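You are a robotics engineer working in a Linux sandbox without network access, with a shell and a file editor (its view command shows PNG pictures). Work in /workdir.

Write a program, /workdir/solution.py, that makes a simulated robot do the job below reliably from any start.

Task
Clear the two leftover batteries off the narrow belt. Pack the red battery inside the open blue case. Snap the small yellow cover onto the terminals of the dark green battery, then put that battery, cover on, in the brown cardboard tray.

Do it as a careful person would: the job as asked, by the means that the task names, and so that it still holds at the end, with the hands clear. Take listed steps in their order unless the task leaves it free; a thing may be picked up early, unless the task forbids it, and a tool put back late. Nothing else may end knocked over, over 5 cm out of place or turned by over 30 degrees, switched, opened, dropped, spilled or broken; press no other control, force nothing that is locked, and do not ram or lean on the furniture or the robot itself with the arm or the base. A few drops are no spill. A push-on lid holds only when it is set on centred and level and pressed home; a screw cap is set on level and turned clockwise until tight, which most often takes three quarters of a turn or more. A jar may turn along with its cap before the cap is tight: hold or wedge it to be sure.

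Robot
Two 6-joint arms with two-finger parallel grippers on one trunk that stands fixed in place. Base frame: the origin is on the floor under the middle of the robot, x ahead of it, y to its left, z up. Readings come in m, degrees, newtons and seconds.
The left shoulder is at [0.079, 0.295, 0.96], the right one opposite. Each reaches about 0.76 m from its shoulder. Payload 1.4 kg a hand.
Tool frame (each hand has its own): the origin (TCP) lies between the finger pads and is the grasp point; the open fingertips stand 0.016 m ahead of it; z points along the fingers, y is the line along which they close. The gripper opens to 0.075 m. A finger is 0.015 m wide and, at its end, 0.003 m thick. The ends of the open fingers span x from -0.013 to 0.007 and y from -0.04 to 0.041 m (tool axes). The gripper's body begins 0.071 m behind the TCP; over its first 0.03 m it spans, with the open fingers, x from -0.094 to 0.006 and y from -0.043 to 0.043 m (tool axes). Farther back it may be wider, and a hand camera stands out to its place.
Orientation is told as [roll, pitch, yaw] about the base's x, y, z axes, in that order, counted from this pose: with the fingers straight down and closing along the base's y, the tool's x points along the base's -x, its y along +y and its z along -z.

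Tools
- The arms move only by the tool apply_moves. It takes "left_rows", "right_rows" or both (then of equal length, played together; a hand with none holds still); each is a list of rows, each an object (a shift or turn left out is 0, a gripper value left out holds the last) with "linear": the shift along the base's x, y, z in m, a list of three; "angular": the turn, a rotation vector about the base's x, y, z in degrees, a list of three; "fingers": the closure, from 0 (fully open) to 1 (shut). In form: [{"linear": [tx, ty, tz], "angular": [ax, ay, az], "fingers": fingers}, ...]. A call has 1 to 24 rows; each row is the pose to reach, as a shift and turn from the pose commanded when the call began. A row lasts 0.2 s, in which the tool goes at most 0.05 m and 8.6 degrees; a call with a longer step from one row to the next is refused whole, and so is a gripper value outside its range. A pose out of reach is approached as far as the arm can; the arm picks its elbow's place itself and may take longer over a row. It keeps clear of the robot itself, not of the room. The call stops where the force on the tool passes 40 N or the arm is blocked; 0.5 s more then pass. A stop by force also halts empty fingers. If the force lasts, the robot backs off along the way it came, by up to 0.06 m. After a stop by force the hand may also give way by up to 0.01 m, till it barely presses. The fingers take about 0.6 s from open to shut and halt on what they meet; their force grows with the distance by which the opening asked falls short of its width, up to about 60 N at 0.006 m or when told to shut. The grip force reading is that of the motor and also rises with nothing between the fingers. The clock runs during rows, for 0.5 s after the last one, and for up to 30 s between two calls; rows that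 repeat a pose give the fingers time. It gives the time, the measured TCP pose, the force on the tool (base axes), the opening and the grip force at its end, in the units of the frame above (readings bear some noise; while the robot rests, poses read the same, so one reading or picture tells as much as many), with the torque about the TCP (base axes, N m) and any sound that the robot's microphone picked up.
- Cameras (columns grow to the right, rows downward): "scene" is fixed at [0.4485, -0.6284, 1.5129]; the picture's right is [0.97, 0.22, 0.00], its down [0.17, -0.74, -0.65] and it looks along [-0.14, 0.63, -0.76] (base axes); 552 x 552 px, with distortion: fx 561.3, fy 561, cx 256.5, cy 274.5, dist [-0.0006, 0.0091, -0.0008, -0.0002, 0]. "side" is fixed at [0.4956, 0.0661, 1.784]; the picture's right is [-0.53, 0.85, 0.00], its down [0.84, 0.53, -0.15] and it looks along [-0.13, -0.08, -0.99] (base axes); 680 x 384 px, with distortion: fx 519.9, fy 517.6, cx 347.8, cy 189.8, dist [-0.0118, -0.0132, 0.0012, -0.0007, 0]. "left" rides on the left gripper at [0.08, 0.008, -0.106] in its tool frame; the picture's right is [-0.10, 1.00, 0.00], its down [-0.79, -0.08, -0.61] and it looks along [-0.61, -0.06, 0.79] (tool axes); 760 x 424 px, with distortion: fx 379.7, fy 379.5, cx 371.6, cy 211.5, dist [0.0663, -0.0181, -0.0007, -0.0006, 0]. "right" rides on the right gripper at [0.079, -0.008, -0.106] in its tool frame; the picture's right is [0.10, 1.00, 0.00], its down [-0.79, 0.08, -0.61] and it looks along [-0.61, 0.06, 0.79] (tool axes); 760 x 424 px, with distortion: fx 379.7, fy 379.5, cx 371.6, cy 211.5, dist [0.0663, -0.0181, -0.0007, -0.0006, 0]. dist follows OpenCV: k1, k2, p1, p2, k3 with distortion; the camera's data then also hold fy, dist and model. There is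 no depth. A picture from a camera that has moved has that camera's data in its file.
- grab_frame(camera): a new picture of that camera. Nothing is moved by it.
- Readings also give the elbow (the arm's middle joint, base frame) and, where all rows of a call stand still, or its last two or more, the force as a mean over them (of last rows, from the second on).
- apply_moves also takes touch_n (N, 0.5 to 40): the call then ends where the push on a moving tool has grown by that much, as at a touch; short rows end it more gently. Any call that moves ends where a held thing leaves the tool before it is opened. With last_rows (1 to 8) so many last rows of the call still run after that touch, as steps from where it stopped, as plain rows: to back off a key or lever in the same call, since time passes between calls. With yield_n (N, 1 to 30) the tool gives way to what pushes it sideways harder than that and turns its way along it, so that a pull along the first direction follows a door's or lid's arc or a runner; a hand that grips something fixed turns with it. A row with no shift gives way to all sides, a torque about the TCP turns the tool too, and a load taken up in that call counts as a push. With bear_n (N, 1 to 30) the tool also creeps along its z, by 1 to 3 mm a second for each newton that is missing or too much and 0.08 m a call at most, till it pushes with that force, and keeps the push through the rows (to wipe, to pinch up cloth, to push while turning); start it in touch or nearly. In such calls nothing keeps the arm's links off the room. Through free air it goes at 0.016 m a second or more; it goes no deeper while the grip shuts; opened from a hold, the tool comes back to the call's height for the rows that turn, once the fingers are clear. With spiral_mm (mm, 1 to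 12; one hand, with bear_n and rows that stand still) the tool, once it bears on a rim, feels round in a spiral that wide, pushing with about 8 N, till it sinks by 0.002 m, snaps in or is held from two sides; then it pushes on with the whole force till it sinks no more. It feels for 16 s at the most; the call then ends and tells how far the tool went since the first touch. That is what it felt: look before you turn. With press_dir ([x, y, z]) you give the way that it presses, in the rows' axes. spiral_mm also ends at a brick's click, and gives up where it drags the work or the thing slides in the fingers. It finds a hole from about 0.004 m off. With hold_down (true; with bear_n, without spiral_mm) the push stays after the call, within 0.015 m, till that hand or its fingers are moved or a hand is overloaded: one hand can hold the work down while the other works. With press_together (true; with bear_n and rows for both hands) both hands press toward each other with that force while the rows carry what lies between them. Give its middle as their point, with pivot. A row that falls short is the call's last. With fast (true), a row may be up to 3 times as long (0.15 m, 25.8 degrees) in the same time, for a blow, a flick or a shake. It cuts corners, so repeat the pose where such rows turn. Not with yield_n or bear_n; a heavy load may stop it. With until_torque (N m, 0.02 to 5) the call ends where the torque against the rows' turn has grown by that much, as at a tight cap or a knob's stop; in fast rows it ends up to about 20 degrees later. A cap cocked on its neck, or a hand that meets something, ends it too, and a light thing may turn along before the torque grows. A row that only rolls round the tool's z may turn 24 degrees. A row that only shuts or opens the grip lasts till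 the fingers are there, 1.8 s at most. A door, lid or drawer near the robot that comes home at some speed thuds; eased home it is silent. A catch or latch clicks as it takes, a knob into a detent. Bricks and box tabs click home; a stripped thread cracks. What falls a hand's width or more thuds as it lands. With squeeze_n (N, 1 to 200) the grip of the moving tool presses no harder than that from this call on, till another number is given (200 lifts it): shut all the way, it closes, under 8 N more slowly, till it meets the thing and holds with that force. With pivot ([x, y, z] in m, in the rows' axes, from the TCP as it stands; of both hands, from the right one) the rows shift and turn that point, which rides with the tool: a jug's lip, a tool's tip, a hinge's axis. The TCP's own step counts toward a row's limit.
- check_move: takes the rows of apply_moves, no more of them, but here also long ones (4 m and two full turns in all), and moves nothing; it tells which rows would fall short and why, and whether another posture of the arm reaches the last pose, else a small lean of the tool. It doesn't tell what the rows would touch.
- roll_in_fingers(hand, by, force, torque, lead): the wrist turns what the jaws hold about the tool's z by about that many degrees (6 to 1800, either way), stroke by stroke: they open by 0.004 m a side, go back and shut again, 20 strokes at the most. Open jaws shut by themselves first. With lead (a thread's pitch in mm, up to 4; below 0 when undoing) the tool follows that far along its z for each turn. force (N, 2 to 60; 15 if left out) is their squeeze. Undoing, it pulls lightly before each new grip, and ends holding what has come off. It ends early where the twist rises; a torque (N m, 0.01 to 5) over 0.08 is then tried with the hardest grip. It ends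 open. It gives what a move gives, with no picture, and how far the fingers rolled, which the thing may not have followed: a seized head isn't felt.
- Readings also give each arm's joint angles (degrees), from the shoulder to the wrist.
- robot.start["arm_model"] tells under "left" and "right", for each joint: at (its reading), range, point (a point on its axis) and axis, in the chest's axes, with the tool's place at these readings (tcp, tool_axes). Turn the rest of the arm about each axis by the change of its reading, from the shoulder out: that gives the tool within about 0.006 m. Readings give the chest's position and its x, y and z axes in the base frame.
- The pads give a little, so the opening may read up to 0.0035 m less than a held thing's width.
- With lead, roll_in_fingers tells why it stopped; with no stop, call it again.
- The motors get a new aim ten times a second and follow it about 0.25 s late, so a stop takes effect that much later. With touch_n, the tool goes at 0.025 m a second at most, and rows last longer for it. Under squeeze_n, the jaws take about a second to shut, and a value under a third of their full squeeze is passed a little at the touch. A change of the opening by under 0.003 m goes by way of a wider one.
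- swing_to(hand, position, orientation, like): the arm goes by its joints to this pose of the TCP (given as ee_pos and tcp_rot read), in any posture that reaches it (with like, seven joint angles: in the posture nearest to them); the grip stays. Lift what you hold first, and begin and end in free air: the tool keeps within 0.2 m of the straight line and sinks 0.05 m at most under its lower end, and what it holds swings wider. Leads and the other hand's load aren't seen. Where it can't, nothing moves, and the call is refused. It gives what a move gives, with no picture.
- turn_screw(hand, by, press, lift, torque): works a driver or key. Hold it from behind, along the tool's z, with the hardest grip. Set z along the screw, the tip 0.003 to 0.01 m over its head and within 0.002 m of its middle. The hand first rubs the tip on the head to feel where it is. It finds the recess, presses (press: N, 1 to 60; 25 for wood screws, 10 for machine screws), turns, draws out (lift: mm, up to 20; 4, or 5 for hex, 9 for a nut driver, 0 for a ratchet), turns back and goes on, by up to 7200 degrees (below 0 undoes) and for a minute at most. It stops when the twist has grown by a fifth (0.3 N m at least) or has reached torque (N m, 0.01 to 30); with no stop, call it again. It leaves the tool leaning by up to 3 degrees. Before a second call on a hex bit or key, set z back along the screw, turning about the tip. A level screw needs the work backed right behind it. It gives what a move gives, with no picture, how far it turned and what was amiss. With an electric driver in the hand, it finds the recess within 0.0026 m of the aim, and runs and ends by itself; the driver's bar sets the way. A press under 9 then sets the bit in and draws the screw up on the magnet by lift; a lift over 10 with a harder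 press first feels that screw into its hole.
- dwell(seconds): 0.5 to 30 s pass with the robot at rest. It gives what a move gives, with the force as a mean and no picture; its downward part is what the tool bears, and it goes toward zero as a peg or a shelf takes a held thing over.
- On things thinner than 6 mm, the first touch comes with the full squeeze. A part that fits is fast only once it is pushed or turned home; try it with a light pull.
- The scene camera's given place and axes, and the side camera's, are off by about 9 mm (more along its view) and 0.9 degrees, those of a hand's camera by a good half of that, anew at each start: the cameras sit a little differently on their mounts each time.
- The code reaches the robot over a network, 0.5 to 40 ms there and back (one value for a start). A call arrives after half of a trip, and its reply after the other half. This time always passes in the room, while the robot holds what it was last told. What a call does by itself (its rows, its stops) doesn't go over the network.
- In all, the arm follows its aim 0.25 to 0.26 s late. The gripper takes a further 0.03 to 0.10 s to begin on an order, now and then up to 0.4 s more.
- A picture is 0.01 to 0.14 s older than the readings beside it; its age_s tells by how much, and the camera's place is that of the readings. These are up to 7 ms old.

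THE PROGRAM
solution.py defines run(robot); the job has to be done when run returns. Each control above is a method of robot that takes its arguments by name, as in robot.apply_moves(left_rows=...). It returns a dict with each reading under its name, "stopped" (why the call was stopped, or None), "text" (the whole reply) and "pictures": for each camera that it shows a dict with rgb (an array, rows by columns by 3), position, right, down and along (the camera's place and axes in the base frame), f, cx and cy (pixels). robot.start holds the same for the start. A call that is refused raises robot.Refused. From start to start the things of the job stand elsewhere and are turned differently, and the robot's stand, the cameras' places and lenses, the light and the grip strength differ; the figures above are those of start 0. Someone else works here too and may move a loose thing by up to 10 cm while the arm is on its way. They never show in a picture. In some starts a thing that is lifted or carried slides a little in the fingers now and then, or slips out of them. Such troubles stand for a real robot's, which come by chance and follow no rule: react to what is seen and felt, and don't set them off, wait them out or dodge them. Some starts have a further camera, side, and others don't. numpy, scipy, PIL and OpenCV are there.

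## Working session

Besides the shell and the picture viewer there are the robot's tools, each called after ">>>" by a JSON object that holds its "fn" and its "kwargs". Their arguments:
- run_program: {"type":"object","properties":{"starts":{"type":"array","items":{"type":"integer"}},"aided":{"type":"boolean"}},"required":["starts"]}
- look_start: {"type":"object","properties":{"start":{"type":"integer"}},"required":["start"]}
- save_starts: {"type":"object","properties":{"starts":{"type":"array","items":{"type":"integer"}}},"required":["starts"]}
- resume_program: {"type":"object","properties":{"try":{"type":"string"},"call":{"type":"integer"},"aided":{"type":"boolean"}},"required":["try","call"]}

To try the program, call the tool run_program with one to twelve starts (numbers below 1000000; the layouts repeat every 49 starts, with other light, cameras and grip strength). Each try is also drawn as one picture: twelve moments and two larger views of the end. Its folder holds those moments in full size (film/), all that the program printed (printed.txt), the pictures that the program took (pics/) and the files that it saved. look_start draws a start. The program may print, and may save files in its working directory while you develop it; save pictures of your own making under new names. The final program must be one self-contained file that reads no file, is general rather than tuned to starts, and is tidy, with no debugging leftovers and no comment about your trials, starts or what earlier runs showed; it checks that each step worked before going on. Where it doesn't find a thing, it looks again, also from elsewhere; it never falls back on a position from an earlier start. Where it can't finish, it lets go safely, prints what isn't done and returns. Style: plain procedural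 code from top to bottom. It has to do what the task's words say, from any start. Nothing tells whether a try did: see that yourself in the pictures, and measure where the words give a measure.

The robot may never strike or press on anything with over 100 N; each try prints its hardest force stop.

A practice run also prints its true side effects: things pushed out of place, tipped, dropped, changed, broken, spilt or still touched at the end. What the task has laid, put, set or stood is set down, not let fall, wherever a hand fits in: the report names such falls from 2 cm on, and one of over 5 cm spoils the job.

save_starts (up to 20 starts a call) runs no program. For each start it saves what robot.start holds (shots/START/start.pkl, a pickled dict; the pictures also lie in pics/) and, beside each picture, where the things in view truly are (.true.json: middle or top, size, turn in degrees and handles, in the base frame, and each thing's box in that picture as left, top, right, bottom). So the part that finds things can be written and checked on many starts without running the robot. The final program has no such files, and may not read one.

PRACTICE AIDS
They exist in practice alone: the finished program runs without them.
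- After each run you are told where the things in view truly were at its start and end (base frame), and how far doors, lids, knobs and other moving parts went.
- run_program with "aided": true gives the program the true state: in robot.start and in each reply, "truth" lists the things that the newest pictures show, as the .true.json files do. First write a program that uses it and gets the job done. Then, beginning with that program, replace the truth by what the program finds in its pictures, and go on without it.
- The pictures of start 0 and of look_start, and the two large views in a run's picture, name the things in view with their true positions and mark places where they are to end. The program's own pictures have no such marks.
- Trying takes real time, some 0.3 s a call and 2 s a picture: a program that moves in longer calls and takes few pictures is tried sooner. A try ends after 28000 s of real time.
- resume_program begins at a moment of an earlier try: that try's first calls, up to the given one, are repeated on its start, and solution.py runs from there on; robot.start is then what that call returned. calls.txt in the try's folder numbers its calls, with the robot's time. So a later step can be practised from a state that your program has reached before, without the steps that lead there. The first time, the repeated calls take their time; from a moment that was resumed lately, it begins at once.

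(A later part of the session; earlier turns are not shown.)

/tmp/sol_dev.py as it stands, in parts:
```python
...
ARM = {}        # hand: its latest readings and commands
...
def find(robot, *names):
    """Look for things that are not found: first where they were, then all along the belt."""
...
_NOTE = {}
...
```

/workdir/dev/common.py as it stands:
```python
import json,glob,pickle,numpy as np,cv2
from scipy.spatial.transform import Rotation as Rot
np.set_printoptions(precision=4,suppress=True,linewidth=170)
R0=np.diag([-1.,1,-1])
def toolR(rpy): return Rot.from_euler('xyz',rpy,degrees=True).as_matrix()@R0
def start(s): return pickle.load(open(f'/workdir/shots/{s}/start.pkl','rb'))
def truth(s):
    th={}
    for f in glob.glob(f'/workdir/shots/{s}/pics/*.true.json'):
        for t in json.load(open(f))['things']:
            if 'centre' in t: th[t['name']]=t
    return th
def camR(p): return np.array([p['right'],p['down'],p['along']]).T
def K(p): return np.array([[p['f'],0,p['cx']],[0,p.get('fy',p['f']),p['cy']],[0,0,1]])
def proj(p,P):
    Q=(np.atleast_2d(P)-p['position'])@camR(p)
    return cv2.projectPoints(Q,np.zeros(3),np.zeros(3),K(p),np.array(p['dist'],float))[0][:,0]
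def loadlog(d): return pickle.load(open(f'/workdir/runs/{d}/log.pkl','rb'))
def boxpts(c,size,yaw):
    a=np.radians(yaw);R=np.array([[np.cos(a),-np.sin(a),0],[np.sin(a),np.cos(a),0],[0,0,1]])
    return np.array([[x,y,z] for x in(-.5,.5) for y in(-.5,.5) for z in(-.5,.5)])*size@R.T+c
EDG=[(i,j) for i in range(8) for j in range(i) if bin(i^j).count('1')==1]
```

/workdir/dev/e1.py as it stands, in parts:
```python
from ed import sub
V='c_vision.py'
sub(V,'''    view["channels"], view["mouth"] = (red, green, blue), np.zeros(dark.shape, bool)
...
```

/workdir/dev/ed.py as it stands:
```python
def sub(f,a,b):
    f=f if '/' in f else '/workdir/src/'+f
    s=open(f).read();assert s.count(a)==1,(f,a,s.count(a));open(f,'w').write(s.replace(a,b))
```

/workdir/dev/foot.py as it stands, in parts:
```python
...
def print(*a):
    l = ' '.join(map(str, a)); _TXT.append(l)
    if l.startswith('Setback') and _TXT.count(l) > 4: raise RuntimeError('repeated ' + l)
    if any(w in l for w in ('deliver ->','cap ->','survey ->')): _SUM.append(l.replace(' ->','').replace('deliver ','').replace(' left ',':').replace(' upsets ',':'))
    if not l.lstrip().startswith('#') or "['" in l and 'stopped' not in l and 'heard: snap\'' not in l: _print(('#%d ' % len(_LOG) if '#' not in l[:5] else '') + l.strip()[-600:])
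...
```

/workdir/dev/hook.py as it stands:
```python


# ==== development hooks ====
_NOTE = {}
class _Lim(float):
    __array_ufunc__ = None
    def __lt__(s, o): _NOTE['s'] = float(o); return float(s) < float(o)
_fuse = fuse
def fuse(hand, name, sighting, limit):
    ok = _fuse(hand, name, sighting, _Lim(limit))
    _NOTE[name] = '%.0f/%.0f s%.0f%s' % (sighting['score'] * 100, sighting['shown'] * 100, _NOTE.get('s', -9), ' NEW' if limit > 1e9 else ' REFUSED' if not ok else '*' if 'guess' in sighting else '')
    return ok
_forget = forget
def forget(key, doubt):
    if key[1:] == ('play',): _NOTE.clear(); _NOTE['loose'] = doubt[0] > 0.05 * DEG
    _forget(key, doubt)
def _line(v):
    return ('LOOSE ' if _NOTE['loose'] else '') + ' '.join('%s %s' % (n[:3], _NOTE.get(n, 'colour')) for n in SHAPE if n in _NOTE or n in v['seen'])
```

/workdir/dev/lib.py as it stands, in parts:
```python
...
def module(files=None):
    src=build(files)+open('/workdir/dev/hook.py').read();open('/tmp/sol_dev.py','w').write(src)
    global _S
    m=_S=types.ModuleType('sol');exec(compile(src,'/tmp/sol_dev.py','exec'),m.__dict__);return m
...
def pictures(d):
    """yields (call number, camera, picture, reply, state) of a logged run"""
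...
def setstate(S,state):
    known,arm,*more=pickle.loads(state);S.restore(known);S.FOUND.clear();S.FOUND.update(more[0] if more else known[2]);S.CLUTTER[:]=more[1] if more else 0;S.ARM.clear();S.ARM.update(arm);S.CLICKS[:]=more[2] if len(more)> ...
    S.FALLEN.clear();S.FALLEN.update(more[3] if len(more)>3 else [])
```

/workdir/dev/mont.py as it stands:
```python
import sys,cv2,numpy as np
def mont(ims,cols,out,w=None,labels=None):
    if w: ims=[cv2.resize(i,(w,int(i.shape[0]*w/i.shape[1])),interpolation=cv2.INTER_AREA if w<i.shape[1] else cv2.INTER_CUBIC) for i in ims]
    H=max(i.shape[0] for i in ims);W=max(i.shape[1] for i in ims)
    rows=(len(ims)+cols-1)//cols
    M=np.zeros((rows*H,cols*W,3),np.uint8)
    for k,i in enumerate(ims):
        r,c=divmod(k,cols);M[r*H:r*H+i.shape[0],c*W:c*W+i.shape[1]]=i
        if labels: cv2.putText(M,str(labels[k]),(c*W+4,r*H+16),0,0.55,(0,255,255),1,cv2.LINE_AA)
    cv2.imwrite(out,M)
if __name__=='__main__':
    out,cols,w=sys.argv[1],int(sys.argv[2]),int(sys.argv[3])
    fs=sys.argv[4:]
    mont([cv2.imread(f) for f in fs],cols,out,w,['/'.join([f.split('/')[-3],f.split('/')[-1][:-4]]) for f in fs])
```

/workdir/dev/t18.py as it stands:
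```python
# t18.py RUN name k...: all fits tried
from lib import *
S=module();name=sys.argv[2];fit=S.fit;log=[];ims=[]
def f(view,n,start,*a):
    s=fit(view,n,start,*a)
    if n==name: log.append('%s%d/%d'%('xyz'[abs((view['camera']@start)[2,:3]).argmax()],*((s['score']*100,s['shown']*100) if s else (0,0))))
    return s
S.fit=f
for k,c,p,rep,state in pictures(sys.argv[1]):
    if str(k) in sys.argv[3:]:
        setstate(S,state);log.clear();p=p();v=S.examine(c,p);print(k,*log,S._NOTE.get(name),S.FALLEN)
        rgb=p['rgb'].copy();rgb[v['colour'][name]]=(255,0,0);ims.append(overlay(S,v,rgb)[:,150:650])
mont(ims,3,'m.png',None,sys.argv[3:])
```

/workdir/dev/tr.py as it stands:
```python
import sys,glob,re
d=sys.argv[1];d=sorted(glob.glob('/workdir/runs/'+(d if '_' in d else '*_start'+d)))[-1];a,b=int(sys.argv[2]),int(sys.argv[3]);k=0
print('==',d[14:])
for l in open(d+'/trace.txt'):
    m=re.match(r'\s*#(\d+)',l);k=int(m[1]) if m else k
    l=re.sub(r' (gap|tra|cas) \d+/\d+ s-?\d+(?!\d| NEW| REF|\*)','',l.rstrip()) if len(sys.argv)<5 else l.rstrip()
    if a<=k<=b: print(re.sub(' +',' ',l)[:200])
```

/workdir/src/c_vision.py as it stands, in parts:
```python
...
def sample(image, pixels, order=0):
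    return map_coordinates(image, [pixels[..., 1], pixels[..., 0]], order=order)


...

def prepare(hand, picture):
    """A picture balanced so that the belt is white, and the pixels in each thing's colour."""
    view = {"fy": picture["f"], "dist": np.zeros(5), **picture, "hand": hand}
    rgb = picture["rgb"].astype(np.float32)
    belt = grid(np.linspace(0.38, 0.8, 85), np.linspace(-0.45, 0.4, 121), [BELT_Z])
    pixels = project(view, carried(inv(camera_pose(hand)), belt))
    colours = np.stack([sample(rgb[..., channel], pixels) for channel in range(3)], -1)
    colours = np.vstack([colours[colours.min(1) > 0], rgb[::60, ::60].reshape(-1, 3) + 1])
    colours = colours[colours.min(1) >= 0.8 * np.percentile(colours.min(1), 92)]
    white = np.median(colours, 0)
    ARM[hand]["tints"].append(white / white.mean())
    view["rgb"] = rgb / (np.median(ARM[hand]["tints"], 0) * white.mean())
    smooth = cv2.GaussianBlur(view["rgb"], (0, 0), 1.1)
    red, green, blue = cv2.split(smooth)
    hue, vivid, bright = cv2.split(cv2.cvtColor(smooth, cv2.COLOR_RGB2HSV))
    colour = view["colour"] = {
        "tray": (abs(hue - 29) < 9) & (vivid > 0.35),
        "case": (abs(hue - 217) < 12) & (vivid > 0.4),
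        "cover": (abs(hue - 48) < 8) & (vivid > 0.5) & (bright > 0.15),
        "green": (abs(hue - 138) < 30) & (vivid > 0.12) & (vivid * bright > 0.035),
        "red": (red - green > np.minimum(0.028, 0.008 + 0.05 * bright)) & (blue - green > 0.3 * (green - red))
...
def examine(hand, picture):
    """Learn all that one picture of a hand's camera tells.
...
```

>>> {"fn": "run_program", "kwargs": {"starts": [118,119,120,121,122,123,125,126,127,128,129,130]}}

```text
start 118: the program ran to its end; ended at 167 s after 126 calls; force stops 0; side effects: none; picture: runs/028_start118/film.png
truly, at the start (base frame, m): block battery middle [0.563, 0.132, 0.744], turned 34.0 degrees; blue battery case top [0.519, 0.375, 0.738], turned -162.0 degrees; used battery middle [0.564, 0.033, 0.759], turned -17.0 degrees; shipping tray top [0.505, -0.306, 0.74], turned -8.0 degrees; terminal cover middle [0.47, -0.05, 0.741], turned -90.0 degrees; shipping tray middle [0.505, -0.306, 0.771], turned -8.0 degrees; battery case middle [0.519, 0.375, 0.748], turned -162.0 degrees
truly, at the end (base frame, m): block battery middle [0.519, 0.376, 0.748], turned 115.0 degrees; blue battery case top [0.519, 0.375, 0.738], turned -162.0 degrees; used battery middle [0.502, -0.304, 0.764], turned -17.0 degrees; shipping tray top [0.505, -0.306, 0.74], turned -8.0 degrees; terminal cover middle [0.503, -0.304, 0.791], turned -17.0 degrees; shipping tray middle [0.505, -0.306, 0.771], turned -8.0 degrees; battery case middle [0.519, 0.375, 0.748], turned -162.0 degrees
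truly, parts that move: infeed mode selector turns from -35 (shut) to 35 (open) degrees: -35 at the start, -35 to -35 on the way, -35 at the end; infeed start button slides from 0 (shut) to 3 (open) mm: -0 at the start, -0 to -0 on the way, -0 at the end
#10 survey:0 #41 red:2 #91 cap:1 #125 green:0 | calls 126 pics 27 cpu 17

start 119: the program ran to its end; ended at 156 s after 129 calls; force stops 0; side effects: none; picture: runs/028_start119/film.png
truly, at the start (base frame, m): block battery middle [0.481, 0.098, 0.744], turned -75.0 degrees; blue battery case top [0.462, 0.334, 0.738], turned -5.0 degrees; used battery middle [0.471, -0.093, 0.759], turned -77.0 degrees; shipping tray top [0.464, -0.371, 0.74], turned 114.0 degrees; terminal cover middle [0.42, -0.1, 0.741], turned -90.0 degrees; battery case middle [0.462, 0.334, 0.748], turned -5.0 degrees; shipping tray middle [0.464, -0.371, 0.771], turned 114.0 degrees
truly, at the end (base frame, m): block battery middle [0.462, 0.333, 0.748], turned 80.0 degrees; blue battery case top [0.462, 0.334, 0.738], turned -5.0 degrees; used battery middle [0.468, -0.378, 0.764], turned 105.0 degrees; shipping tray top [0.464, -0.371, 0.74], turned 114.0 degrees; terminal cover middle [0.468, -0.378, 0.791], turned 106.0 degrees; shipping tray middle [0.464, -0.371, 0.771], turned 114.0 degrees; battery case middle [0.462, 0.334, 0.748], turned -5.0 degrees; tape measure middle [0.65, 0.281, 0.768], turned -90.0 degrees
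truly, parts that move: infeed mode selector turns from -35 (shut) to 35 (open) degrees: -35 at the start, -35 to -35 on the way, -35 at the end; infeed start button slides from 0 (shut) to 3 (open) mm: -0 at the start, -0 to -0 on the way, -0 at the end
#10 survey:0 #44 red:2 #94 cap:1 #128 green:0 | calls 129 pics 26 cpu 15

start 120: the program ran to its end; ended at 164 s after 131 calls; force stops 0; side effects: none; picture: runs/028_start120/film.png
truly, at the start (base frame, m): block battery middle [0.418, 0.189, 0.744], turned 69.0 degrees; blue battery case top [0.438, 0.357, 0.739], turned 27.0 degrees; used battery middle [0.447, 0.056, 0.759], turned -56.0 degrees; shipping tray top [0.462, -0.228, 0.739], turned -91.0 degrees; terminal cover middle [0.42, -0.05, 0.741], turned -90.0 degrees; shipping tray middle [0.462, -0.228, 0.77], turned -91.0 degrees; battery case middle [0.438, 0.357, 0.749], turned 27.0 degrees
truly, at the end (base frame, m): block battery middle [0.434, 0.356, 0.748], turned -61.0 degrees; blue battery case top [0.438, 0.357, 0.738], turned 27.0 degrees; used battery middle [0.461, -0.225, 0.763], turned 93.0 degrees; shipping tray top [0.462, -0.228, 0.739], turned -91.0 degrees; terminal cover middle [0.461, -0.225, 0.791], turned 93.0 degrees; battery case middle [0.438, 0.357, 0.748], turned 27.0 degrees; shipping tray middle [0.462, -0.228, 0.77], turned -91.0 degrees
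truly, parts that move: infeed mode selector turns from -35 (shut) to 35 (open) degrees: -35 at the start, -35 to -35 on the way, -35 at the end; infeed start button slides from 0 (shut) to 3 (open) mm: -0 at the start, -0 to -0 on the way, -0 at the end; infeed emergency stop slides from 0 (shut) to 6 (open) mm: 0 at the start, 0 to 0 on the way, 0 at the end; infeed main switch turns from 0 (shut) to 90 (open) degrees: 90 at the start, 90 to 90 on the way, 90 at the end
#10 survey:0 #45 red:2 #94 cap:1 #130 green:0 | calls 131 pics 27 cpu 16

start 121: the program ran to its end; ended at 153 s after 129 calls; force stops 0; side effects: none; picture: runs/028_start121/film.png
truly, at the start (base frame, m): block battery middle [0.449, 0.221, 0.744], turned 164.0 degrees; blue battery case top [0.443, 0.323, 0.738], turned -161.0 degrees; used battery middle [0.399, 0.05, 0.759], turned 44.0 degrees; shipping tray top [0.456, -0.314, 0.739], turned -86.0 degrees; terminal cover middle [0.42, -0.1, 0.741], turned -90.0 degrees; battery case middle [0.443, 0.323, 0.748], turned -161.0 degrees; shipping tray middle [0.456, -0.314, 0.77], turned -86.0 degrees; tape measure middle [0.65, 0.184, 0.768], turned -90.0 degrees
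truly, at the end (base frame, m): block battery middle [0.447, 0.325, 0.748], turned 112.0 degrees; blue battery case top [0.443, 0.323, 0.738], turned -161.0 degrees; used battery middle [0.457, -0.314, 0.763], turned -82.0 degrees; shipping tray top [0.456, -0.314, 0.739], turned -86.0 degrees; terminal cover middle [0.457, -0.314, 0.791], turned 97.0 degrees; shipping tray middle [0.456, -0.314, 0.77], turned -86.0 degrees; battery case middle [0.443, 0.323, 0.748], turned -161.0 degrees
truly, parts that move: infeed mode selector turns from -35 (shut) to 35 (open) degrees: -35 at the start, -35 to -35 on the way, -35 at the end; infeed start button slides from 0 (shut) to 3 (open) mm: -0 at the start, -0 to -0 on the way, -0 at the end; infeed emergency stop slides from 0 (shut) to 6 (open) mm: 0 at the start, 0 to 0 on the way, 0 at the end; infeed main switch turns from 0 (shut) to 90 (open) degrees: 90 at the start, 90 to 90 on the way, 90 at the end
#10 survey:0 #40 red:2 #94 cap:1 #128 green:0 | calls 129 pics 25 cpu 14

start 122: the program ran to its end; ended at 170 s after 132 calls; force stops 0; side effects: none; picture: runs/028_start122/film.png
truly, at the start (base frame, m): block battery middle [0.46, 0.071, 0.744], turned -62.0 degrees; blue battery case top [0.46, 0.249, 0.739], turned -68.0 degrees; used battery middle [0.509, -0.004, 0.759], turned 137.0 degrees; shipping tray top [0.53, -0.327, 0.739], turned -87.0 degrees; terminal cover middle [0.47, -0.1, 0.741], turned -90.0 degrees; battery case middle [0.46, 0.249, 0.749], turned -68.0 degrees
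truly, at the end (base frame, m): block battery middle [0.462, 0.248, 0.748], turned 27.0 degrees; blue battery case top [0.46, 0.249, 0.739], turned -68.0 degrees; used battery middle [0.531, -0.329, 0.763], turned 100.0 degrees; shipping tray top [0.53, -0.327, 0.739], turned -87.0 degrees; battery case middle [0.46, 0.249, 0.749], turned -68.0 degrees; terminal cover middle [0.531, -0.329, 0.791], turned -80.0 degrees; shipping tray middle [0.53, -0.327, 0.77], turned -87.0 degrees
truly, parts that move: infeed mode selector turns from -35 (shut) to 35 (open) degrees: -35 at the start, -35 to -35 on the way, -35 at the end; infeed start button slides from 0 (shut) to 3 (open) mm: -0 at the start, -0 to -0 on the way, -0 at the end; infeed emergency stop slides from 0 (shut) to 6 (open) mm: 0 at the start, 0 to 0 on the way, 0 at the end; infeed main switch turns from 0 (shut) to 90 (open) degrees: 90 at the start, 90 to 90 on the way, 90 at the end
#10 survey:0 #44 red:2 #97 cap:1 #131 green:0 | calls 132 pics 27 cpu 17

start 123: the program ran to its end; ended at 172 s after 133 calls; force stops 0; side effects: none; picture: runs/028_start123/film.png
truly, at the start (base frame, m): block battery middle [0.571, 0.167, 0.744], turned -56.0 degrees; blue battery case top [0.552, 0.349, 0.738], turned 171.0 degrees; used battery middle [0.502, -0.092, 0.759], turned -80.0 degrees; shipping tray top [0.543, -0.297, 0.74], turned -80.0 degrees; terminal cover middle [0.52, -0.05, 0.741], turned -90.0 degrees; shipping tray middle [0.543, -0.297, 0.771], turned -80.0 degrees; battery case middle [0.552, 0.349, 0.748], turned 171.0 degrees
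truly, at the end (base frame, m): block battery middle [0.552, 0.348, 0.748], turned 83.0 degrees; blue battery case top [0.552, 0.349, 0.738], turned 171.0 degrees; used battery middle [0.54, -0.297, 0.764], turned -178.0 degrees; shipping tray top [0.543, -0.297, 0.74], turned -80.0 degrees; terminal cover middle [0.54, -0.297, 0.791], turned -178.0 degrees; shipping tray middle [0.543, -0.297, 0.771], turned -80.0 degrees; battery case middle [0.552, 0.349, 0.748], turned 171.0 degrees
truly, parts that move: infeed mode selector turns from -35 (shut) to 35 (open) degrees: -35 at the start, -35 to -35 on the way, -35 at the end; infeed start button slides from 0 (shut) to 3 (open) mm: -0 at the start, -0 to -0 on the way, -0 at the end; infeed emergency stop slides from 0 (shut) to 6 (open) mm: 0 at the start, 0 to 0 on the way, 0 at the end; infeed main switch turns from 0 (shut) to 90 (open) degrees: 90 at the start, 90 to 90 on the way, 90 at the end
#10 survey:0 #50 red:2 #101 cap:1 #132 green:0 | calls 133 pics 27 cpu 18

start 125: the program ran to its end; ended at 199 s after 161 calls; force stops 0; side effects: none; picture: runs/028_start125/film.png
truly, at the start (base frame, m): block battery middle [0.442, 0.135, 0.744], turned 95.0 degrees; blue battery case top [0.459, 0.239, 0.738], turned 89.0 degrees; used battery middle [0.554, -0.118, 0.759], turned 143.0 degrees; shipping tray top [0.507, -0.354, 0.74], turned -159.0 degrees; terminal cover middle [0.47, -0.15, 0.741], turned -90.0 degrees; battery case middle [0.459, 0.239, 0.748], turned 89.0 degrees; shipping tray middle [0.507, -0.354, 0.771], turned -159.0 degrees
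truly, at the end (base frame, m): block battery middle [0.46, 0.24, 0.748], turned -177.0 degrees; blue battery case top [0.459, 0.239, 0.738], turned 89.0 degrees; used battery middle [0.507, -0.354, 0.764], turned -155.0 degrees; shipping tray top [0.507, -0.354, 0.74], turned -159.0 degrees; terminal cover middle [0.508, -0.354, 0.791], turned -156.0 degrees; shipping tray middle [0.507, -0.354, 0.771], turned -159.0 degrees; battery case middle [0.459, 0.239, 0.748], turned 89.0 degrees
truly, parts that move: infeed mode selector turns from -35 (shut) to 35 (open) degrees: -35 at the start, -35 to -35 on the way, -35 at the end; infeed start button slides from 0 (shut) to 3 (open) mm: -0 at the start, -0 to -0 on the way, -0 at the end
#10 survey:0 #50 red:2 #83 cap:2 #128 cap:1 #160 green:0 | calls 161 pics 35 cpu 25

start 126: the program ran to its end; ended at 160 s after 129 calls; force stops 0; side effects: none; picture: runs/028_start126/film.png
truly, at the start (base frame, m): block battery middle [0.593, 0.119, 0.744], turned -137.0 degrees; blue battery case top [0.524, 0.277, 0.739], turned 149.0 degrees; used battery middle [0.485, -0.018, 0.759], turned 65.0 degrees; shipping tray top [0.57, -0.361, 0.74], turned 106.0 degrees; terminal cover middle [0.52, -0.15, 0.741], turned -90.0 degrees; battery case middle [0.524, 0.277, 0.749], turned 149.0 degrees; shipping tray middle [0.57, -0.361, 0.771], turned 106.0 degrees
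truly, at the end (base frame, m): block battery middle [0.51, 0.284, 0.748], turned -35.0 degrees; blue battery case top [0.524, 0.277, 0.739], turned 149.0 degrees; used battery middle [0.559, -0.332, 0.764], turned 21.0 degrees; shipping tray top [0.57, -0.361, 0.739], turned 106.0 degrees; terminal cover middle [0.56, -0.332, 0.791], turned -159.0 degrees; battery case middle [0.524, 0.277, 0.749], turned 149.0 degrees; shipping tray middle [0.57, -0.361, 0.77], turned 106.0 degrees
truly, parts that move: infeed mode selector turns from -35 (shut) to 35 (open) degrees: -35 at the start, -35 to -35 on the way, -35 at the end; infeed start button slides from 0 (shut) to 3 (open) mm: -0 at the start, -0 to -0 on the way, -0 at the end; infeed emergency stop slides from 0 (shut) to 6 (open) mm: 0 at the start, 0 to 0 on the way, 0 at the end; infeed main switch turns from 0 (shut) to 90 (open) degrees: 90 at the start, 90 to 90 on the way, 90 at the end
#10 survey:0 #47 red:2 #95 cap:1 #128 green:0 | calls 129 pics 25 cpu 18

start 127: the program ran to its end; ended at 202 s after 164 calls; force stops 0; side effects: none; picture: runs/028_start127/film.png
truly, at the start (base frame, m): block battery middle [0.541, 0.229, 0.744], turned 150.0 degrees; blue battery case top [0.533, 0.338, 0.738], turned 143.0 degrees; used battery middle [0.536, -0.042, 0.759], turned 123.0 degrees; shipping tray top [0.514, -0.326, 0.74], turned 64.0 degrees; terminal cover middle [0.47, -0.05, 0.741], turned -90.0 degrees; shipping tray middle [0.514, -0.326, 0.771], turned 64.0 degrees; battery case middle [0.533, 0.338, 0.748], turned 143.0 degrees
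truly, at the end (base frame, m): block battery middle [0.527, 0.337, 0.748], turned -128.0 degrees; blue battery case top [0.533, 0.338, 0.738], turned 143.0 degrees; used battery middle [0.516, -0.326, 0.764], turned -22.0 degrees; shipping tray top [0.514, -0.326, 0.74], turned 64.0 degrees; terminal cover middle [0.516, -0.326, 0.791], turned 158.0 degrees; shipping tray middle [0.514, -0.326, 0.771], turned 64.0 degrees; battery case middle [0.533, 0.338, 0.748], turned 143.0 degrees
truly, parts that move: infeed mode selector turns from -35 (shut) to 35 (open) degrees: -35 at the start, -35 to -35 on the way, -35 at the end; infeed start button slides from 0 (shut) to 3 (open) mm: -0 at the start, -0 to -0 on the way, -0 at the end; infeed emergency stop slides from 0 (shut) to 6 (open) mm: 0 at the start, 0 to 0 on the way, 0 at the end
#12 Setback: the red battery is not where it was
#10 survey:0 #46 red:2 #82 cap:2 #136 cap:1 #163 green:0 | calls 164 pics 34 cpu 27

start 128: the program ran to its end; ended at 196 s after 159 calls; force stops 0; side effects: none; picture: runs/028_start128/film.png
truly, at the start (base frame, m): block battery middle [0.505, 0.16, 0.744], turned 8.0 degrees; blue battery case top [0.595, 0.246, 0.738], turned 9.0 degrees; used battery middle [0.525, -0.029, 0.759], turned -78.0 degrees; shipping tray top [0.575, -0.304, 0.739], turned 179.0 degrees; terminal cover middle [0.52, -0.15, 0.741], turned -90.0 degrees; shipping tray middle [0.575, -0.304, 0.77], turned 179.0 degrees
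truly, at the end (base frame, m): block battery middle [0.593, 0.247, 0.748], turned -80.0 degrees; blue battery case top [0.595, 0.246, 0.738], turned 9.0 degrees; used battery middle [0.545, -0.304, 0.763], turned 177.0 degrees; shipping tray top [0.575, -0.304, 0.739], turned 179.0 degrees; terminal cover middle [0.545, -0.304, 0.791], turned 177.0 degrees; shipping tray middle [0.575, -0.304, 0.77], turned 179.0 degrees; battery case middle [0.595, 0.246, 0.748], turned 9.0 degrees
truly, parts that move: infeed mode selector turns from -35 (shut) to 35 (open) degrees: -35 at the start, -35 to -35 on the way, -35 at the end; infeed start button slides from 0 (shut) to 3 (open) mm: -0 at the start, -0 to -0 on the way, -0 at the end; infeed emergency stop slides from 0 (shut) to 6 (open) mm: 0 at the start, 0 to 0 on the way, 0 at the end; infeed main switch turns from 0 (shut) to 90 (open) degrees: 90 at the start, 90 to 90 on the way, 90 at the end
#10 survey:0 #43 red:2 #75 cap:2 #129 cap:1 #158 green:0 | calls 159 pics 34 cpu 24

start 129: the program ran to its end; ended at 170 s after 131 calls; force stops 0; side effects: none; picture: runs/028_start129/film.png
truly, at the start (base frame, m): block battery middle [0.52, 0.006, 0.744], turned -146.0 degrees; blue battery case top [0.518, 0.28, 0.738], turned -134.0 degrees; used battery middle [0.436, 0.107, 0.759], turned 174.0 degrees; shipping tray top [0.503, -0.231, 0.74], turned 0.0 degrees; terminal cover middle [0.47, -0.1, 0.741], turned -90.0 degrees; shipping tray middle [0.503, -0.231, 0.771], turned 0.0 degrees; battery case middle [0.518, 0.28, 0.748], turned -134.0 degrees
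truly, at the end (base frame, m): block battery middle [0.517, 0.282, 0.748], turned 140.0 degrees; blue battery case top [0.518, 0.28, 0.738], turned -134.0 degrees; used battery middle [0.505, -0.228, 0.764], turned -97.0 degrees; shipping tray top [0.503, -0.231, 0.74], turned 0.0 degrees; terminal cover middle [0.505, -0.228, 0.791], turned 82.0 degrees; shipping tray middle [0.503, -0.231, 0.771], turned 0.0 degrees; battery case middle [0.518, 0.28, 0.748], turned -134.0 degrees
truly, parts that move: infeed start button slides from 0 (shut) to 3 (open) mm: -0 at the start, -0 to -0 on the way, -0 at the end; infeed mode selector turns from -35 (shut) to 35 (open) degrees: -35 at the start, -35 to -35 on the way, -35 at the end; infeed emergency stop slides from 0 (shut) to 6 (open) mm: 0 at the start, 0 to 0 on the way, 0 at the end; infeed main switch turns from 0 (shut) to 90 (open) degrees: 90 at the start, 90 to 90 on the way, 90 at the end
#10 survey:0 #45 red:2 #94 cap:1 #130 green:0 | calls 131 pics 26 cpu 17

start 130: the program ran to its end; ended at 229 s after 165 calls; force stops 0; side effects: none; picture: runs/028_start130/film.png
truly, at the start (base frame, m): block battery middle [0.459, 0.051, 0.744], turned -149.0 degrees; blue battery case top [0.496, 0.358, 0.738], turned -165.0 degrees; used battery middle [0.422, 0.146, 0.759], turned 100.0 degrees; shipping tray top [0.447, -0.222, 0.74], turned 99.0 degrees; terminal cover middle [0.42, -0.05, 0.741], turned -90.0 degrees; shipping tray middle [0.447, -0.222, 0.771], turned 99.0 degrees; tape measure middle [0.566, 0.15, 0.768], turned -90.0 degrees; battery case middle [0.496, 0.358, 0.748], turned -165.0 degrees
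truly, at the end (base frame, m): block battery middle [0.494, 0.357, 0.748], turned 105.0 degrees; blue battery case top [0.496, 0.358, 0.738], turned -165.0 degrees; used battery middle [0.449, -0.221, 0.764], turned -2.0 degrees; shipping tray top [0.447, -0.222, 0.74], turned 99.0 degrees; terminal cover middle [0.449, -0.221, 0.791], turned 178.0 degrees; shipping tray middle [0.447, -0.222, 0.771], turned 99.0 degrees; battery case middle [0.496, 0.358, 0.748], turned -165.0 degrees; tape measure middle [0.566, 0.15, 0.768], turned -90.0 degrees
truly, parts that move: infeed start button slides from 0 (shut) to 3 (open) mm: -0 at the start, -0 to -0 on the way, -0 at the end; infeed emergency stop slides from 0 (shut) to 6 (open) mm: 0 at the start, 0 to 0 on the way, 0 at the end; infeed mode selector turns from -35 (shut) to 35 (open) degrees: -35 at the start, -35 to -35 on the way, -35 at the end; infeed main switch turns from 0 (shut) to 90 (open) degrees: 90 at the start, 90 to 90 on the way, 90 at the end
#10 survey:0 #62 red:2 #113 cap:1 #164 green:0 | calls 165 pics 43 cpu 37
```

```bash
cd /workdir/dev; python3 tr.py 028_start130 0 34 all | cut -c1-150; python3 tr.py 028_start130 138 165 | cut -c1-130;cat > t21.py <<'E'
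import glob,re,sys
for d in sorted(glob.glob('/workdir/runs/'+sys.argv[1])):
    t=open(d+'/trace.txt').read();i=t.find('best_grip -> cover');j=t.find('cap -> left 1');n=t[i:j].count('touch_down ->')-1
    h=re.findall(r"heard: ([^']*)",t)
    if n!=1 or h!=['snap']: print(d[14:],'presses',n,h)
E
python3 t21.py '02[678]_*'
```

```text
== 028_start130
 #0 l [6.3 8.1 7.2] cas 73/79 s1 NEW gap 54/60 s1 NEW cov 73/100 s1 NEW
 #0 r [2.7 8.9 1.5] tra 97/81 s1 NEW cas 94/100 s3 gap 94/41 s0 gre 77/100 s0 NEW cov 70/100 s3 red 85/69 s0 NEW
 #3 r [ 0. -0.3 -0.6] tra 84/48 s0 NEW gap 100/22 s0 NEW cov 79/100 s0 NEW
 #5 r [-7.9 -4.2 -0.3] tra 81/82 s0 gap 89/24 s0 cov 82/100 s1
 #8 l [-9.5 -2.3 -3. ] gap 84/39 s0 cov 63/100 s7
 #10 l [ 1.3 -5.8 -8.1] gap 83/45 s2
#10 survey -> upsets 0
 #12 l [-3.7 2.7 4. ] cas 76/100 s0 NEW gap 54/32 s2 gre 51/65 s3 NEW
 #14 l [ 2.2 1. -1. ] tra 46/35 s2 gap 74/51 s0
 #16 l [ 9.7 0.1 -5. ] cas 56/72 s14* gap 56/45 s0 gre colour cov 60/100 s4
 #18 l [-0.3 -1.9 -0.4] gap 53/23 s1 gre 48/100 s2 cov 68/88 s4
 #20 l [-0.4 -0. -0.4] cas 63/100 s0 gap 70/34 s0 gre 46/100 s1
 #22 l [0.9 0.1 0.5] cas 80/89 s2 gap 41/40 s0 gre 47/80 s1 cov 54/100 s0
 #24 l [ 0.3 -0.9 0.2] gap 88/49 s0 gre 46/100 s4
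 #27 r [-2. 0.4 1.7] tra 89/27 s1 gap 92/30 s0 cov 81/100 s2
 #29 r [ 0.5 -0.3 0.2] tra 83/77 s1 gap 100/26 s0 gre 93/70 s1 cov 81/100 s0 red 87/84 s0 NEW
#29 best_grip -> red 4.6 left w45 (0.469 0.046 0.756 h31 t20)
#29 best_grip -> red 4.6 left w45 (0.469 0.046 0.756 h31 t20)
 #32 l [-0.8 -5.9 1. ] gap 67/36 s5 gre 53/100 s12 red colour
#32 best_grip -> red 4.1 left w45 (0.468 0.038 0.756 h31 t20)
== 028_start130
#141 lower_to -> [ 0.2 1. -2.8] tilt 0.2 lag 0.4 Fz -0.3
 #142 r [-0.4 -1. -1.3] gre 90/91 s6 cov colour
#144 grasp -> opening 16.4
 #146 r [ 0.1 -0.6 -0.8] gre 93/48 s1 cov colour red 65/38 s0
#146 best_goal -> (0.453 -0.236 0.770 h3 t36)
 #149 r [2.5 1.9 2. ] gre 82/54 s9 cov colour
#149 best_goal -> (0.452 -0.235 0.774 h-3 t36)
#153 lower_to -> [ 0.7 0.2 -0.5] tilt 0.4 lag 0.5 Fz 2.5
 #154 r [-0.3 -0. -1.2] LOOSE gre colour cov colour
#155 lower_to -> [1.4 0.3 1.5] tilt 0.4 lag 0.4 Fz 2.1
#160 touch_down -> [-1.1 -0.4 2.3] tilt 0.2 lag 1.4 Fz 4.9
 #164 r [-1.3 0.2 0.6] gre 81/77 s3 cov colour
#164 deliver -> green left 0
026_start66 presses 2 ['snap']
```

```bash
cd /workdir/dev; OMP_NUM_THREADS=1 python3 t18.py 027_start114 red 68 >/dev/null; OMP_NUM_THREADS=1 python3 t18.py 028_start130 red 8 10 18 22 29 32; python3 tr.py 028_start130 32 64 | cut -c1-120; python3 - <<'E'
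from lib import *
S=module()
for k,c,p,rep,state in pictures('028_start130'):
    if k in (32,): setstate(S,state);print({h:np.array(S.ARM[h]['tints']).round(2).tolist() for h in S.HANDS})
E
```

```text
8 z8/100 z10/100 x9/100 x10/100 y8/100 y10/100 None set()
10 z10/100 z11/100 z10/100 z11/100 x7/100 x8/97 None set()
18 y0/100 y0/100 x0/100 x0/100 z0/100 z0/100 None set()
22 z16/100 z15/100 x14/100 x13/100 y11/100 y16/100 None set()
29 y87/84 x48/82 z11/100 z15/100 87/84 s0 NEW set()
32 y0/100 x12/100 x7/100 y11/100 y8/100 z15/84 z10/88 None set()
== 028_start130
 #32 l [-0.8 -5.9 1. ] gre 53/100 s12 red colour
#32 best_grip -> red 4.1 left w45 (0.468 0.038 0.756 h31 t20)
#36 lower_to -> [ 0. -0.2 1. ] tilt 0.2 lag 0.9 Fz 1.9
 #37 l [ 0.2 -0.5 -0.1] gre 56/100 s3 red colour
#40 lower_to -> [-0.2 0.6 -0.9] tilt 0.4 lag 0.3 Fz 2.1
 #41 l [ 0.2 -0.4 -0.1] gre 54/100 s1 red colour
#43 grasp -> opening 47.6
 #45 l [-0.3 -0.1 0.2] LOOSE gre 54/100 s1 red colour
#45 best_goal -> (0.508 0.350 0.757 h-75 t20)
 #47 l [-0.8 -2.5 -0.4] LOOSE red colour
#47 best_goal -> (0.508 0.348 0.757 h-75 t20)
#49 lower_to -> [-0.4 0.8 -0.5] tilt 0.3 lag 0.3 Fz -0.7
 #50 l [-0.2 -0.6 -1.2] LOOSE red colour
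#51 lower_to -> [-1.4 -0.2 1.2] tilt 0.5 lag 0.3 Fz 0.9
#58 touch_down -> [-2.1 -0.2 0.6] tilt 0.3 lag 1.5 Fz 4.5
 #62 l [-0.2 0.4 0.7] red colour
#62 deliver -> red left 2
#62 best_grip -> cover 1.6 left w3 (0.430 -0.061 0.758 h-91 t20)
 #64 l [ 0.9 -0.7 0.4] cov 65/100 s1
#64 best_grip -> cover 0.7 left w3 (0.430 -0.061 0.758 h-91 t20)
{'left': [[1.0199999809265137, 1.0199999809265137, 0.9599999785423279], [0.9800000190734863, 1.0299999713897705, 0.9800000190734863], [0.9800000190734863, 1.0299999713897705, 0.9800000190734863], [0.9800000190734863, 1.0299999713897705, 0.9800000190734863], [0.9800000190734863, 1.0299999713897705, 0.9800000190734863], [1.0199999809265137, 1.0199999809265137, 0.9599999785423279], [1.0199999809265137, 1.0199999809265137, 0.9599999785423279], [1.0199999809265137, 1.0199999809265137, 0.9599999785423279], [0.9800000190734863, 1.0299999713897705, 0.9800000190734863], [0.9800000190734863, 1.0299999713897705, 0.9800000190734863]], 'right': [[1.0099999904632568, 1.0, 0.9900000095367432], [1.0099999904632568, 1.0099999904632568, 0.9800000190734863], [1.0099999904632568, 1.0099999904632568, 0.9900000095367432], [1.0099999904632568, 1.0099999904632568, 0.9800000190734863], [1.0099999904632568, 1.0099999904632568, 0.9900000095367432]]}
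```

View /workdir/dev/m.png

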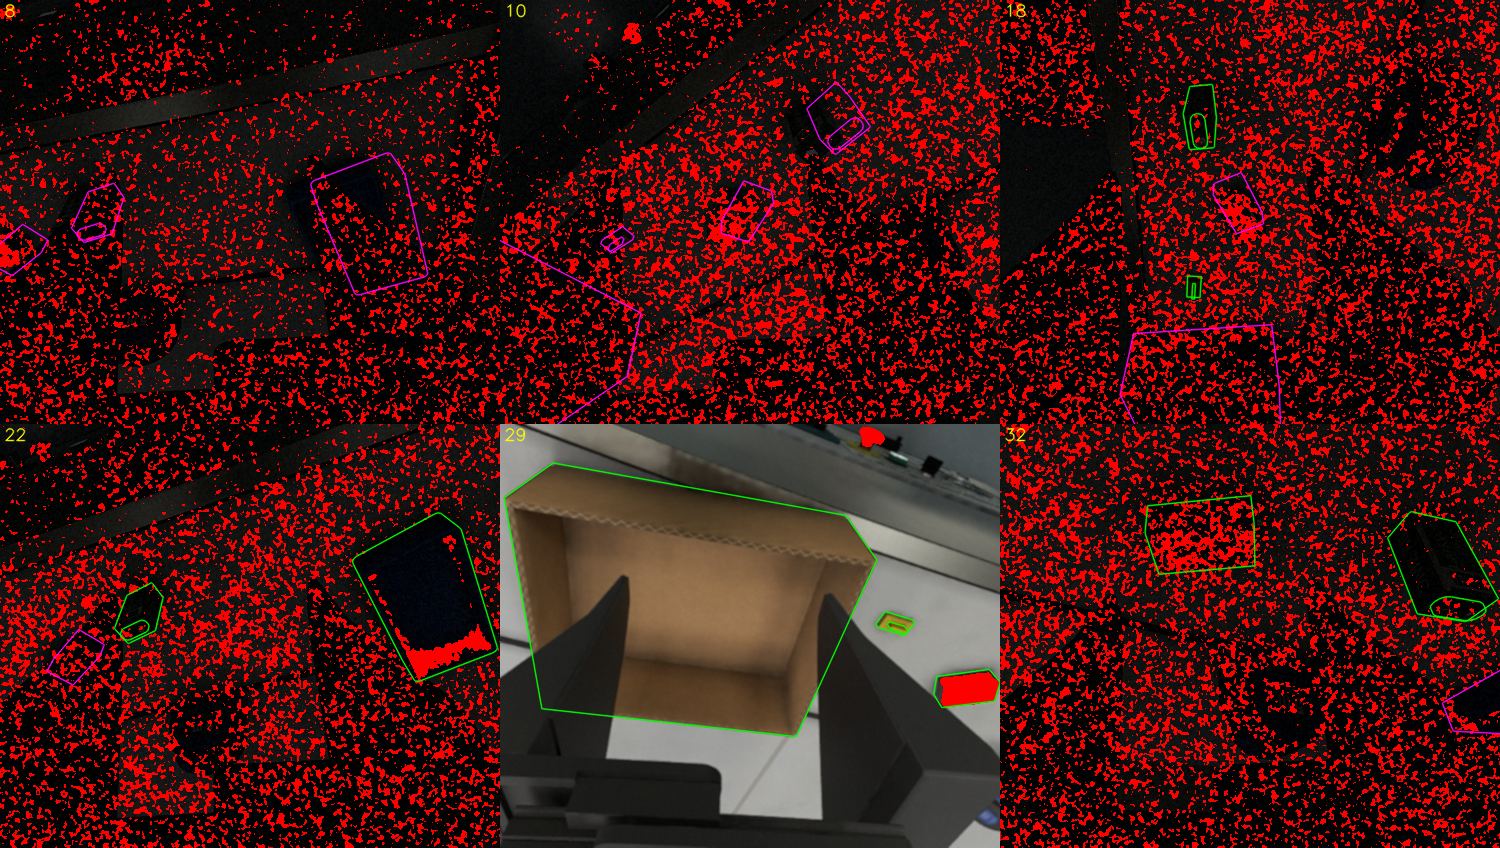

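```bash
cd /workdir/dev; cat > cam.py <<'E'
# brightness and grain of the hand cameras at all known starts
from lib import *
import os
def stats(rgb):
    g=rgb.astype(np.float32);w=np.percentile(g.min(2),90);d=g[...,0]-g[...,1];n=1.48*np.mean(np.sort(abs(d-cv2.blur(d,(5,5))).ravel())[:int(d.size*.9)])
    return w,n/w,(rgb.min(2)>=254).mean()
R={}
for f in glob.glob('/workdir/shots/*/pics/*_left.png')+glob.glob('/workdir/shots/*/pics/*_right.png')+glob.glob('/workdir/runs/*/pics/000_left.png')+glob.glob('/workdir/runs/*/pics/000_right.png'):
    s=int(f.split('/')[3].split('start')[-1]);c=f.split('_')[-1][0]
    if (s,c) not in R: R[s,c]=stats(cv2.imread(f))
print(len(R))
for i,rev in ((0,0),(0,1),(1,1),(2,1)): print(*['%d%s:%.0f/%.3f/%.2f'%(*k,*v) for k,v in sorted(R.items(),key=lambda x:x[1][i],reverse=bool(rev))[:9]])
print(np.median(list(R.values()),0))
E
OMP_NUM_THREADS=1 python3 cam.py; python3 - <<'E'
from lib import *
ims=[]
for k,c,p,rep,state in pictures('028_start130'):
    if k in (10,32):
        r=p()['rgb'];print(k,np.percentile(r,[5,50,90]));ims.append(np.uint8(np.clip(r[:,:,::-1]*9.,0,255)))
mont(ims,2,'m.png',None,['10','32'])
E
```

```text
148
130l:17/0.069/0.00 126l:107/0.014/0.00 62l:110/0.013/0.00 128l:114/0.008/0.00 28l:117/0.005/0.00 3l:123/0.004/0.00 10l:123/0.010/0.00 120r:126/0.010/0.00 33l:130/0.006/0.00
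0r:204/0.003/0.01 17r:199/0.006/0.00 25r:196/0.006/0.00 25l:195/0.003/0.00 32l:192/0.008/0.00 33r:191/0.003/0.00 30r:190/0.006/0.00 17l:189/0.005/0.00 112r:189/0.003/0.00
130l:17/0.069/0.00 126l:107/0.014/0.00 62l:110/0.013/0.00 23l:140/0.011/0.00 118l:138/0.011/0.00 13r:145/0.010/0.00 120r:126/0.010/0.00 62r:140/0.010/0.00 10l:123/0.010/0.00
0r:204/0.003/0.01 103r:188/0.004/0.01 33r:191/0.003/0.00 99r:187/0.005/0.00 14r:175/0.005/0.00 116r:188/0.004/0.00 127r:177/0.009/0.00 100l:186/0.004/0.00 112r:189/0.003/0.00
[157.       0.0054   0.    ]
10 [ 0. 10. 21.]
32 [ 0. 11. 20.]
```

View /workdir/dev/m.png

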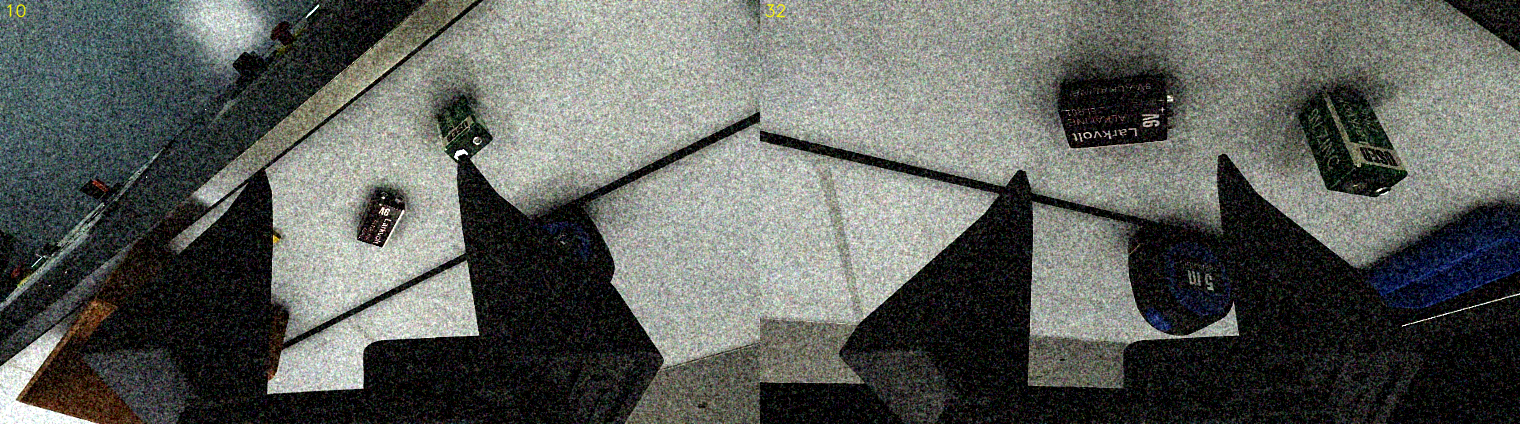

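>>> {"fn": "save_starts", "kwargs": {"starts": [147,148,149,150,151,152,153,154,155,156,157,158,159,160,161,162,163,164,165,166]}}

```text
shots/147: start.pkl, pics/000_scene.true.json, pics/000_right.true.json, pics/000_left.true.json, pics/000_side.true.json
shots/148: start.pkl, pics/000_scene.true.json, pics/000_right.true.json, pics/000_left.true.json, pics/000_side.true.json
shots/149: start.pkl, pics/000_scene.true.json, pics/000_right.true.json, pics/000_left.true.json, pics/000_side.true.json
shots/150: start.pkl, pics/000_scene.true.json, pics/000_right.true.json, pics/000_left.true.json, pics/000_side.true.json
shots/151: start.pkl, pics/000_scene.true.json, pics/000_right.true.json, pics/000_left.true.json, pics/000_side.true.json
shots/152: start.pkl, pics/000_scene.true.json, pics/000_right.true.json, pics/000_left.true.json, pics/000_side.true.json
shots/153: start.pkl, pics/000_scene.true.json, pics/000_right.true.json, pics/000_left.true.json, pics/000_side.true.json
shots/154: start.pkl, pics/000_scene.true.json, pics/000_right.true.json, pics/000_left.true.json, pics/000_side.true.json
shots/155: start.pkl, pics/000_scene.true.json, pics/000_right.true.json, pics/000_left.true.json, pics/000_side.true.json
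shots/156: start.pkl, pics/000_scene.true.json, pics/000_right.true.json, pics/000_left.true.json, pics/000_side.true.json
shots/157: start.pkl, pics/000_scene.true.json, pics/000_right.true.json, pics/000_left.true.json, pics/000_side.true.json
shots/158: start.pkl, pics/000_scene.true.json, pics/000_right.true.json, pics/000_left.true.json, pics/000_side.true.json
shots/159: start.pkl, pics/000_scene.true.json, pics/000_right.true.json, pics/000_left.true.json, pics/000_side.true.json
shots/160: start.pkl, pics/000_scene.true.json, pics/000_right.true.json, pics/000_left.true.json, pics/000_side.true.json
shots/161: start.pkl, pics/000_scene.true.json, pics/000_right.true.json, pics/000_left.true.json, pics/000_side.true.json
shots/162: start.pkl, pics/000_scene.true.json, pics/000_right.true.json, pics/000_left.true.json, pics/000_side.true.json
shots/163: start.pkl, pics/000_scene.true.json, pics/000_right.true.json, pics/000_left.true.json, pics/000_side.true.json
shots/164: start.pkl, pics/000_scene.true.json, pics/000_right.true.json, pics/000_left.true.json, pics/000_side.true.json
shots/165: start.pkl, pics/000_scene.true.json, pics/000_right.true.json, pics/000_left.true.json, pics/000_side.true.json
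shots/166: start.pkl, pics/000_scene.true.json, pics/000_right.true.json, pics/000_left.true.json, pics/000_side.true.json
```

```bash
cd /workdir/dev; OMP_NUM_THREADS=1 python3 cam.py | head -2; python3 - <<'E'
from ed import sub
sub('c_vision.py','''    colours = np.stack([sample(rgb[..., channel], pixels) for channel in range(3)], -1)
''','''    colours = np.stack([sample(channel, pixels) for channel in cv2.split(cv2.blur(rgb, (5, 5)))], -1)
''')
sub('c_vision.py','''    view["rgb"] = rgb / (np.median(ARM[hand]["tints"], 0) * white.mean())
''','''    view["rgb"] = denoised(rgb / (np.median(ARM[hand]["tints"], 0) * white.mean()))
''')
sub('c_vision.py','''def prepare(hand, picture):
''','''def denoised(rgb):
    """The picture, smoothed between its edges if it is as grainy as a dim one is."""
    grain = np.mean(abs(np.diff(rgb[..., 0] - rgb[..., 1])))
    if grain < 0.02:
        return rgb
    return cv2.bilateralFilter(cv2.GaussianBlur(rgb, (0, 0), DN[0]), 0, DN[1] * grain, DN[2])
DN = [0.7, 3, 3]


def prepare(hand, picture):
''')
E
cat > t22.py <<'E'
from lib import *
S=module();P=[(k,c,p(),state) for k,c,p,rep,state in pictures('028_start130') if c=='left']
P=[x for x in P if x[0]>30 or x[0] in (8,10,18,22)]
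print([x[0] for x in P]);r=P[0][2]['rgb']/20.;print('grain',np.mean(abs(np.diff(r[...,0]-r[...,1]))))
for dn in eval(sys.argv[1]):
    S.DN[:]=dn;sc={n:[] for n in ('fingers','case','green','cover','red')};t=time.time()
    for k,c,p,state in P:
        setstate(S,state);S.ARM[c]['tints']=[];v=S.examine(c,p)
        for n in sc:
            if n in S._NOTE: sc[n].append(int(S._NOTE[n].split('/')[0]))
    print(dn,*['%s %d x%.0f'%(n,len(v),np.mean(v or [0])) for n,v in sc.items()],'%.0fs'%(time.time()-t))
E
(OMP_NUM_THREADS=1 timeout 500 python3 t22.py '[(.1,.01,1),(.7,3,3),(.5,4,3),(.7,2,3)]' > /tmp/s1 & OMP_NUM_THREADS=1 timeout 500 python3 t22.py '[(.7,4,3),(.7,3,5),(.7,3,2),(1,2,4)]' > /tmp/s2; wait; cat /tmp/s1; tail -4 /tmp/s2)
```

```text
188
130l:17/0.069/0.00 162l:99/0.008/0.00 126l:107/0.014/0.00 62l:110/0.013/0.00 128l:114/0.008/0.00 28l:117/0.005/0.00 148l:121/0.005/0.00 3l:123/0.004/0.00 10l:123/0.010/0.00
[8, 10, 18, 22, 32, 37, 41, 45, 47, 50, 62, 64, 68, 71, 83, 85, 90, 94, 113, 116, 118, 120, 122, 124, 126]
grain 0.060146170482511745
(0.1, 0.01, 1) fingers 15 x73 case 7 x71 green 8 x49 cover 9 x56 red 2 x70 18s
(0.7, 3, 3) fingers 15 x72 case 7 x72 green 9 x55 cover 8 x61 red 2 x80 17s
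(0.5, 4, 3) fingers 15 x72 case 7 x72 green 9 x57 cover 8 x61 red 2 x79 16s
(0.7, 2, 3) fingers 15 x72 case 7 x73 green 9 x55 cover 8 x61 red 2 x82 16s
(0.7, 4, 3) fingers 15 x72 case 7 x72 green 9 x54 cover 7 x63 red 2 x78 18s
(0.7, 3, 5) fingers 15 x72 case 8 x71 green 11 x54 cover 6 x62 red 8 x64 16s
(0.7, 3, 2) fingers 15 x72 case 7 x72 green 8 x53 cover 9 x58 red 2 x79 16s
(1, 2, 4) fingers 15 x72 case 7 x74 green 9 x53 cover 8 x61 red 2 x78 16s
```

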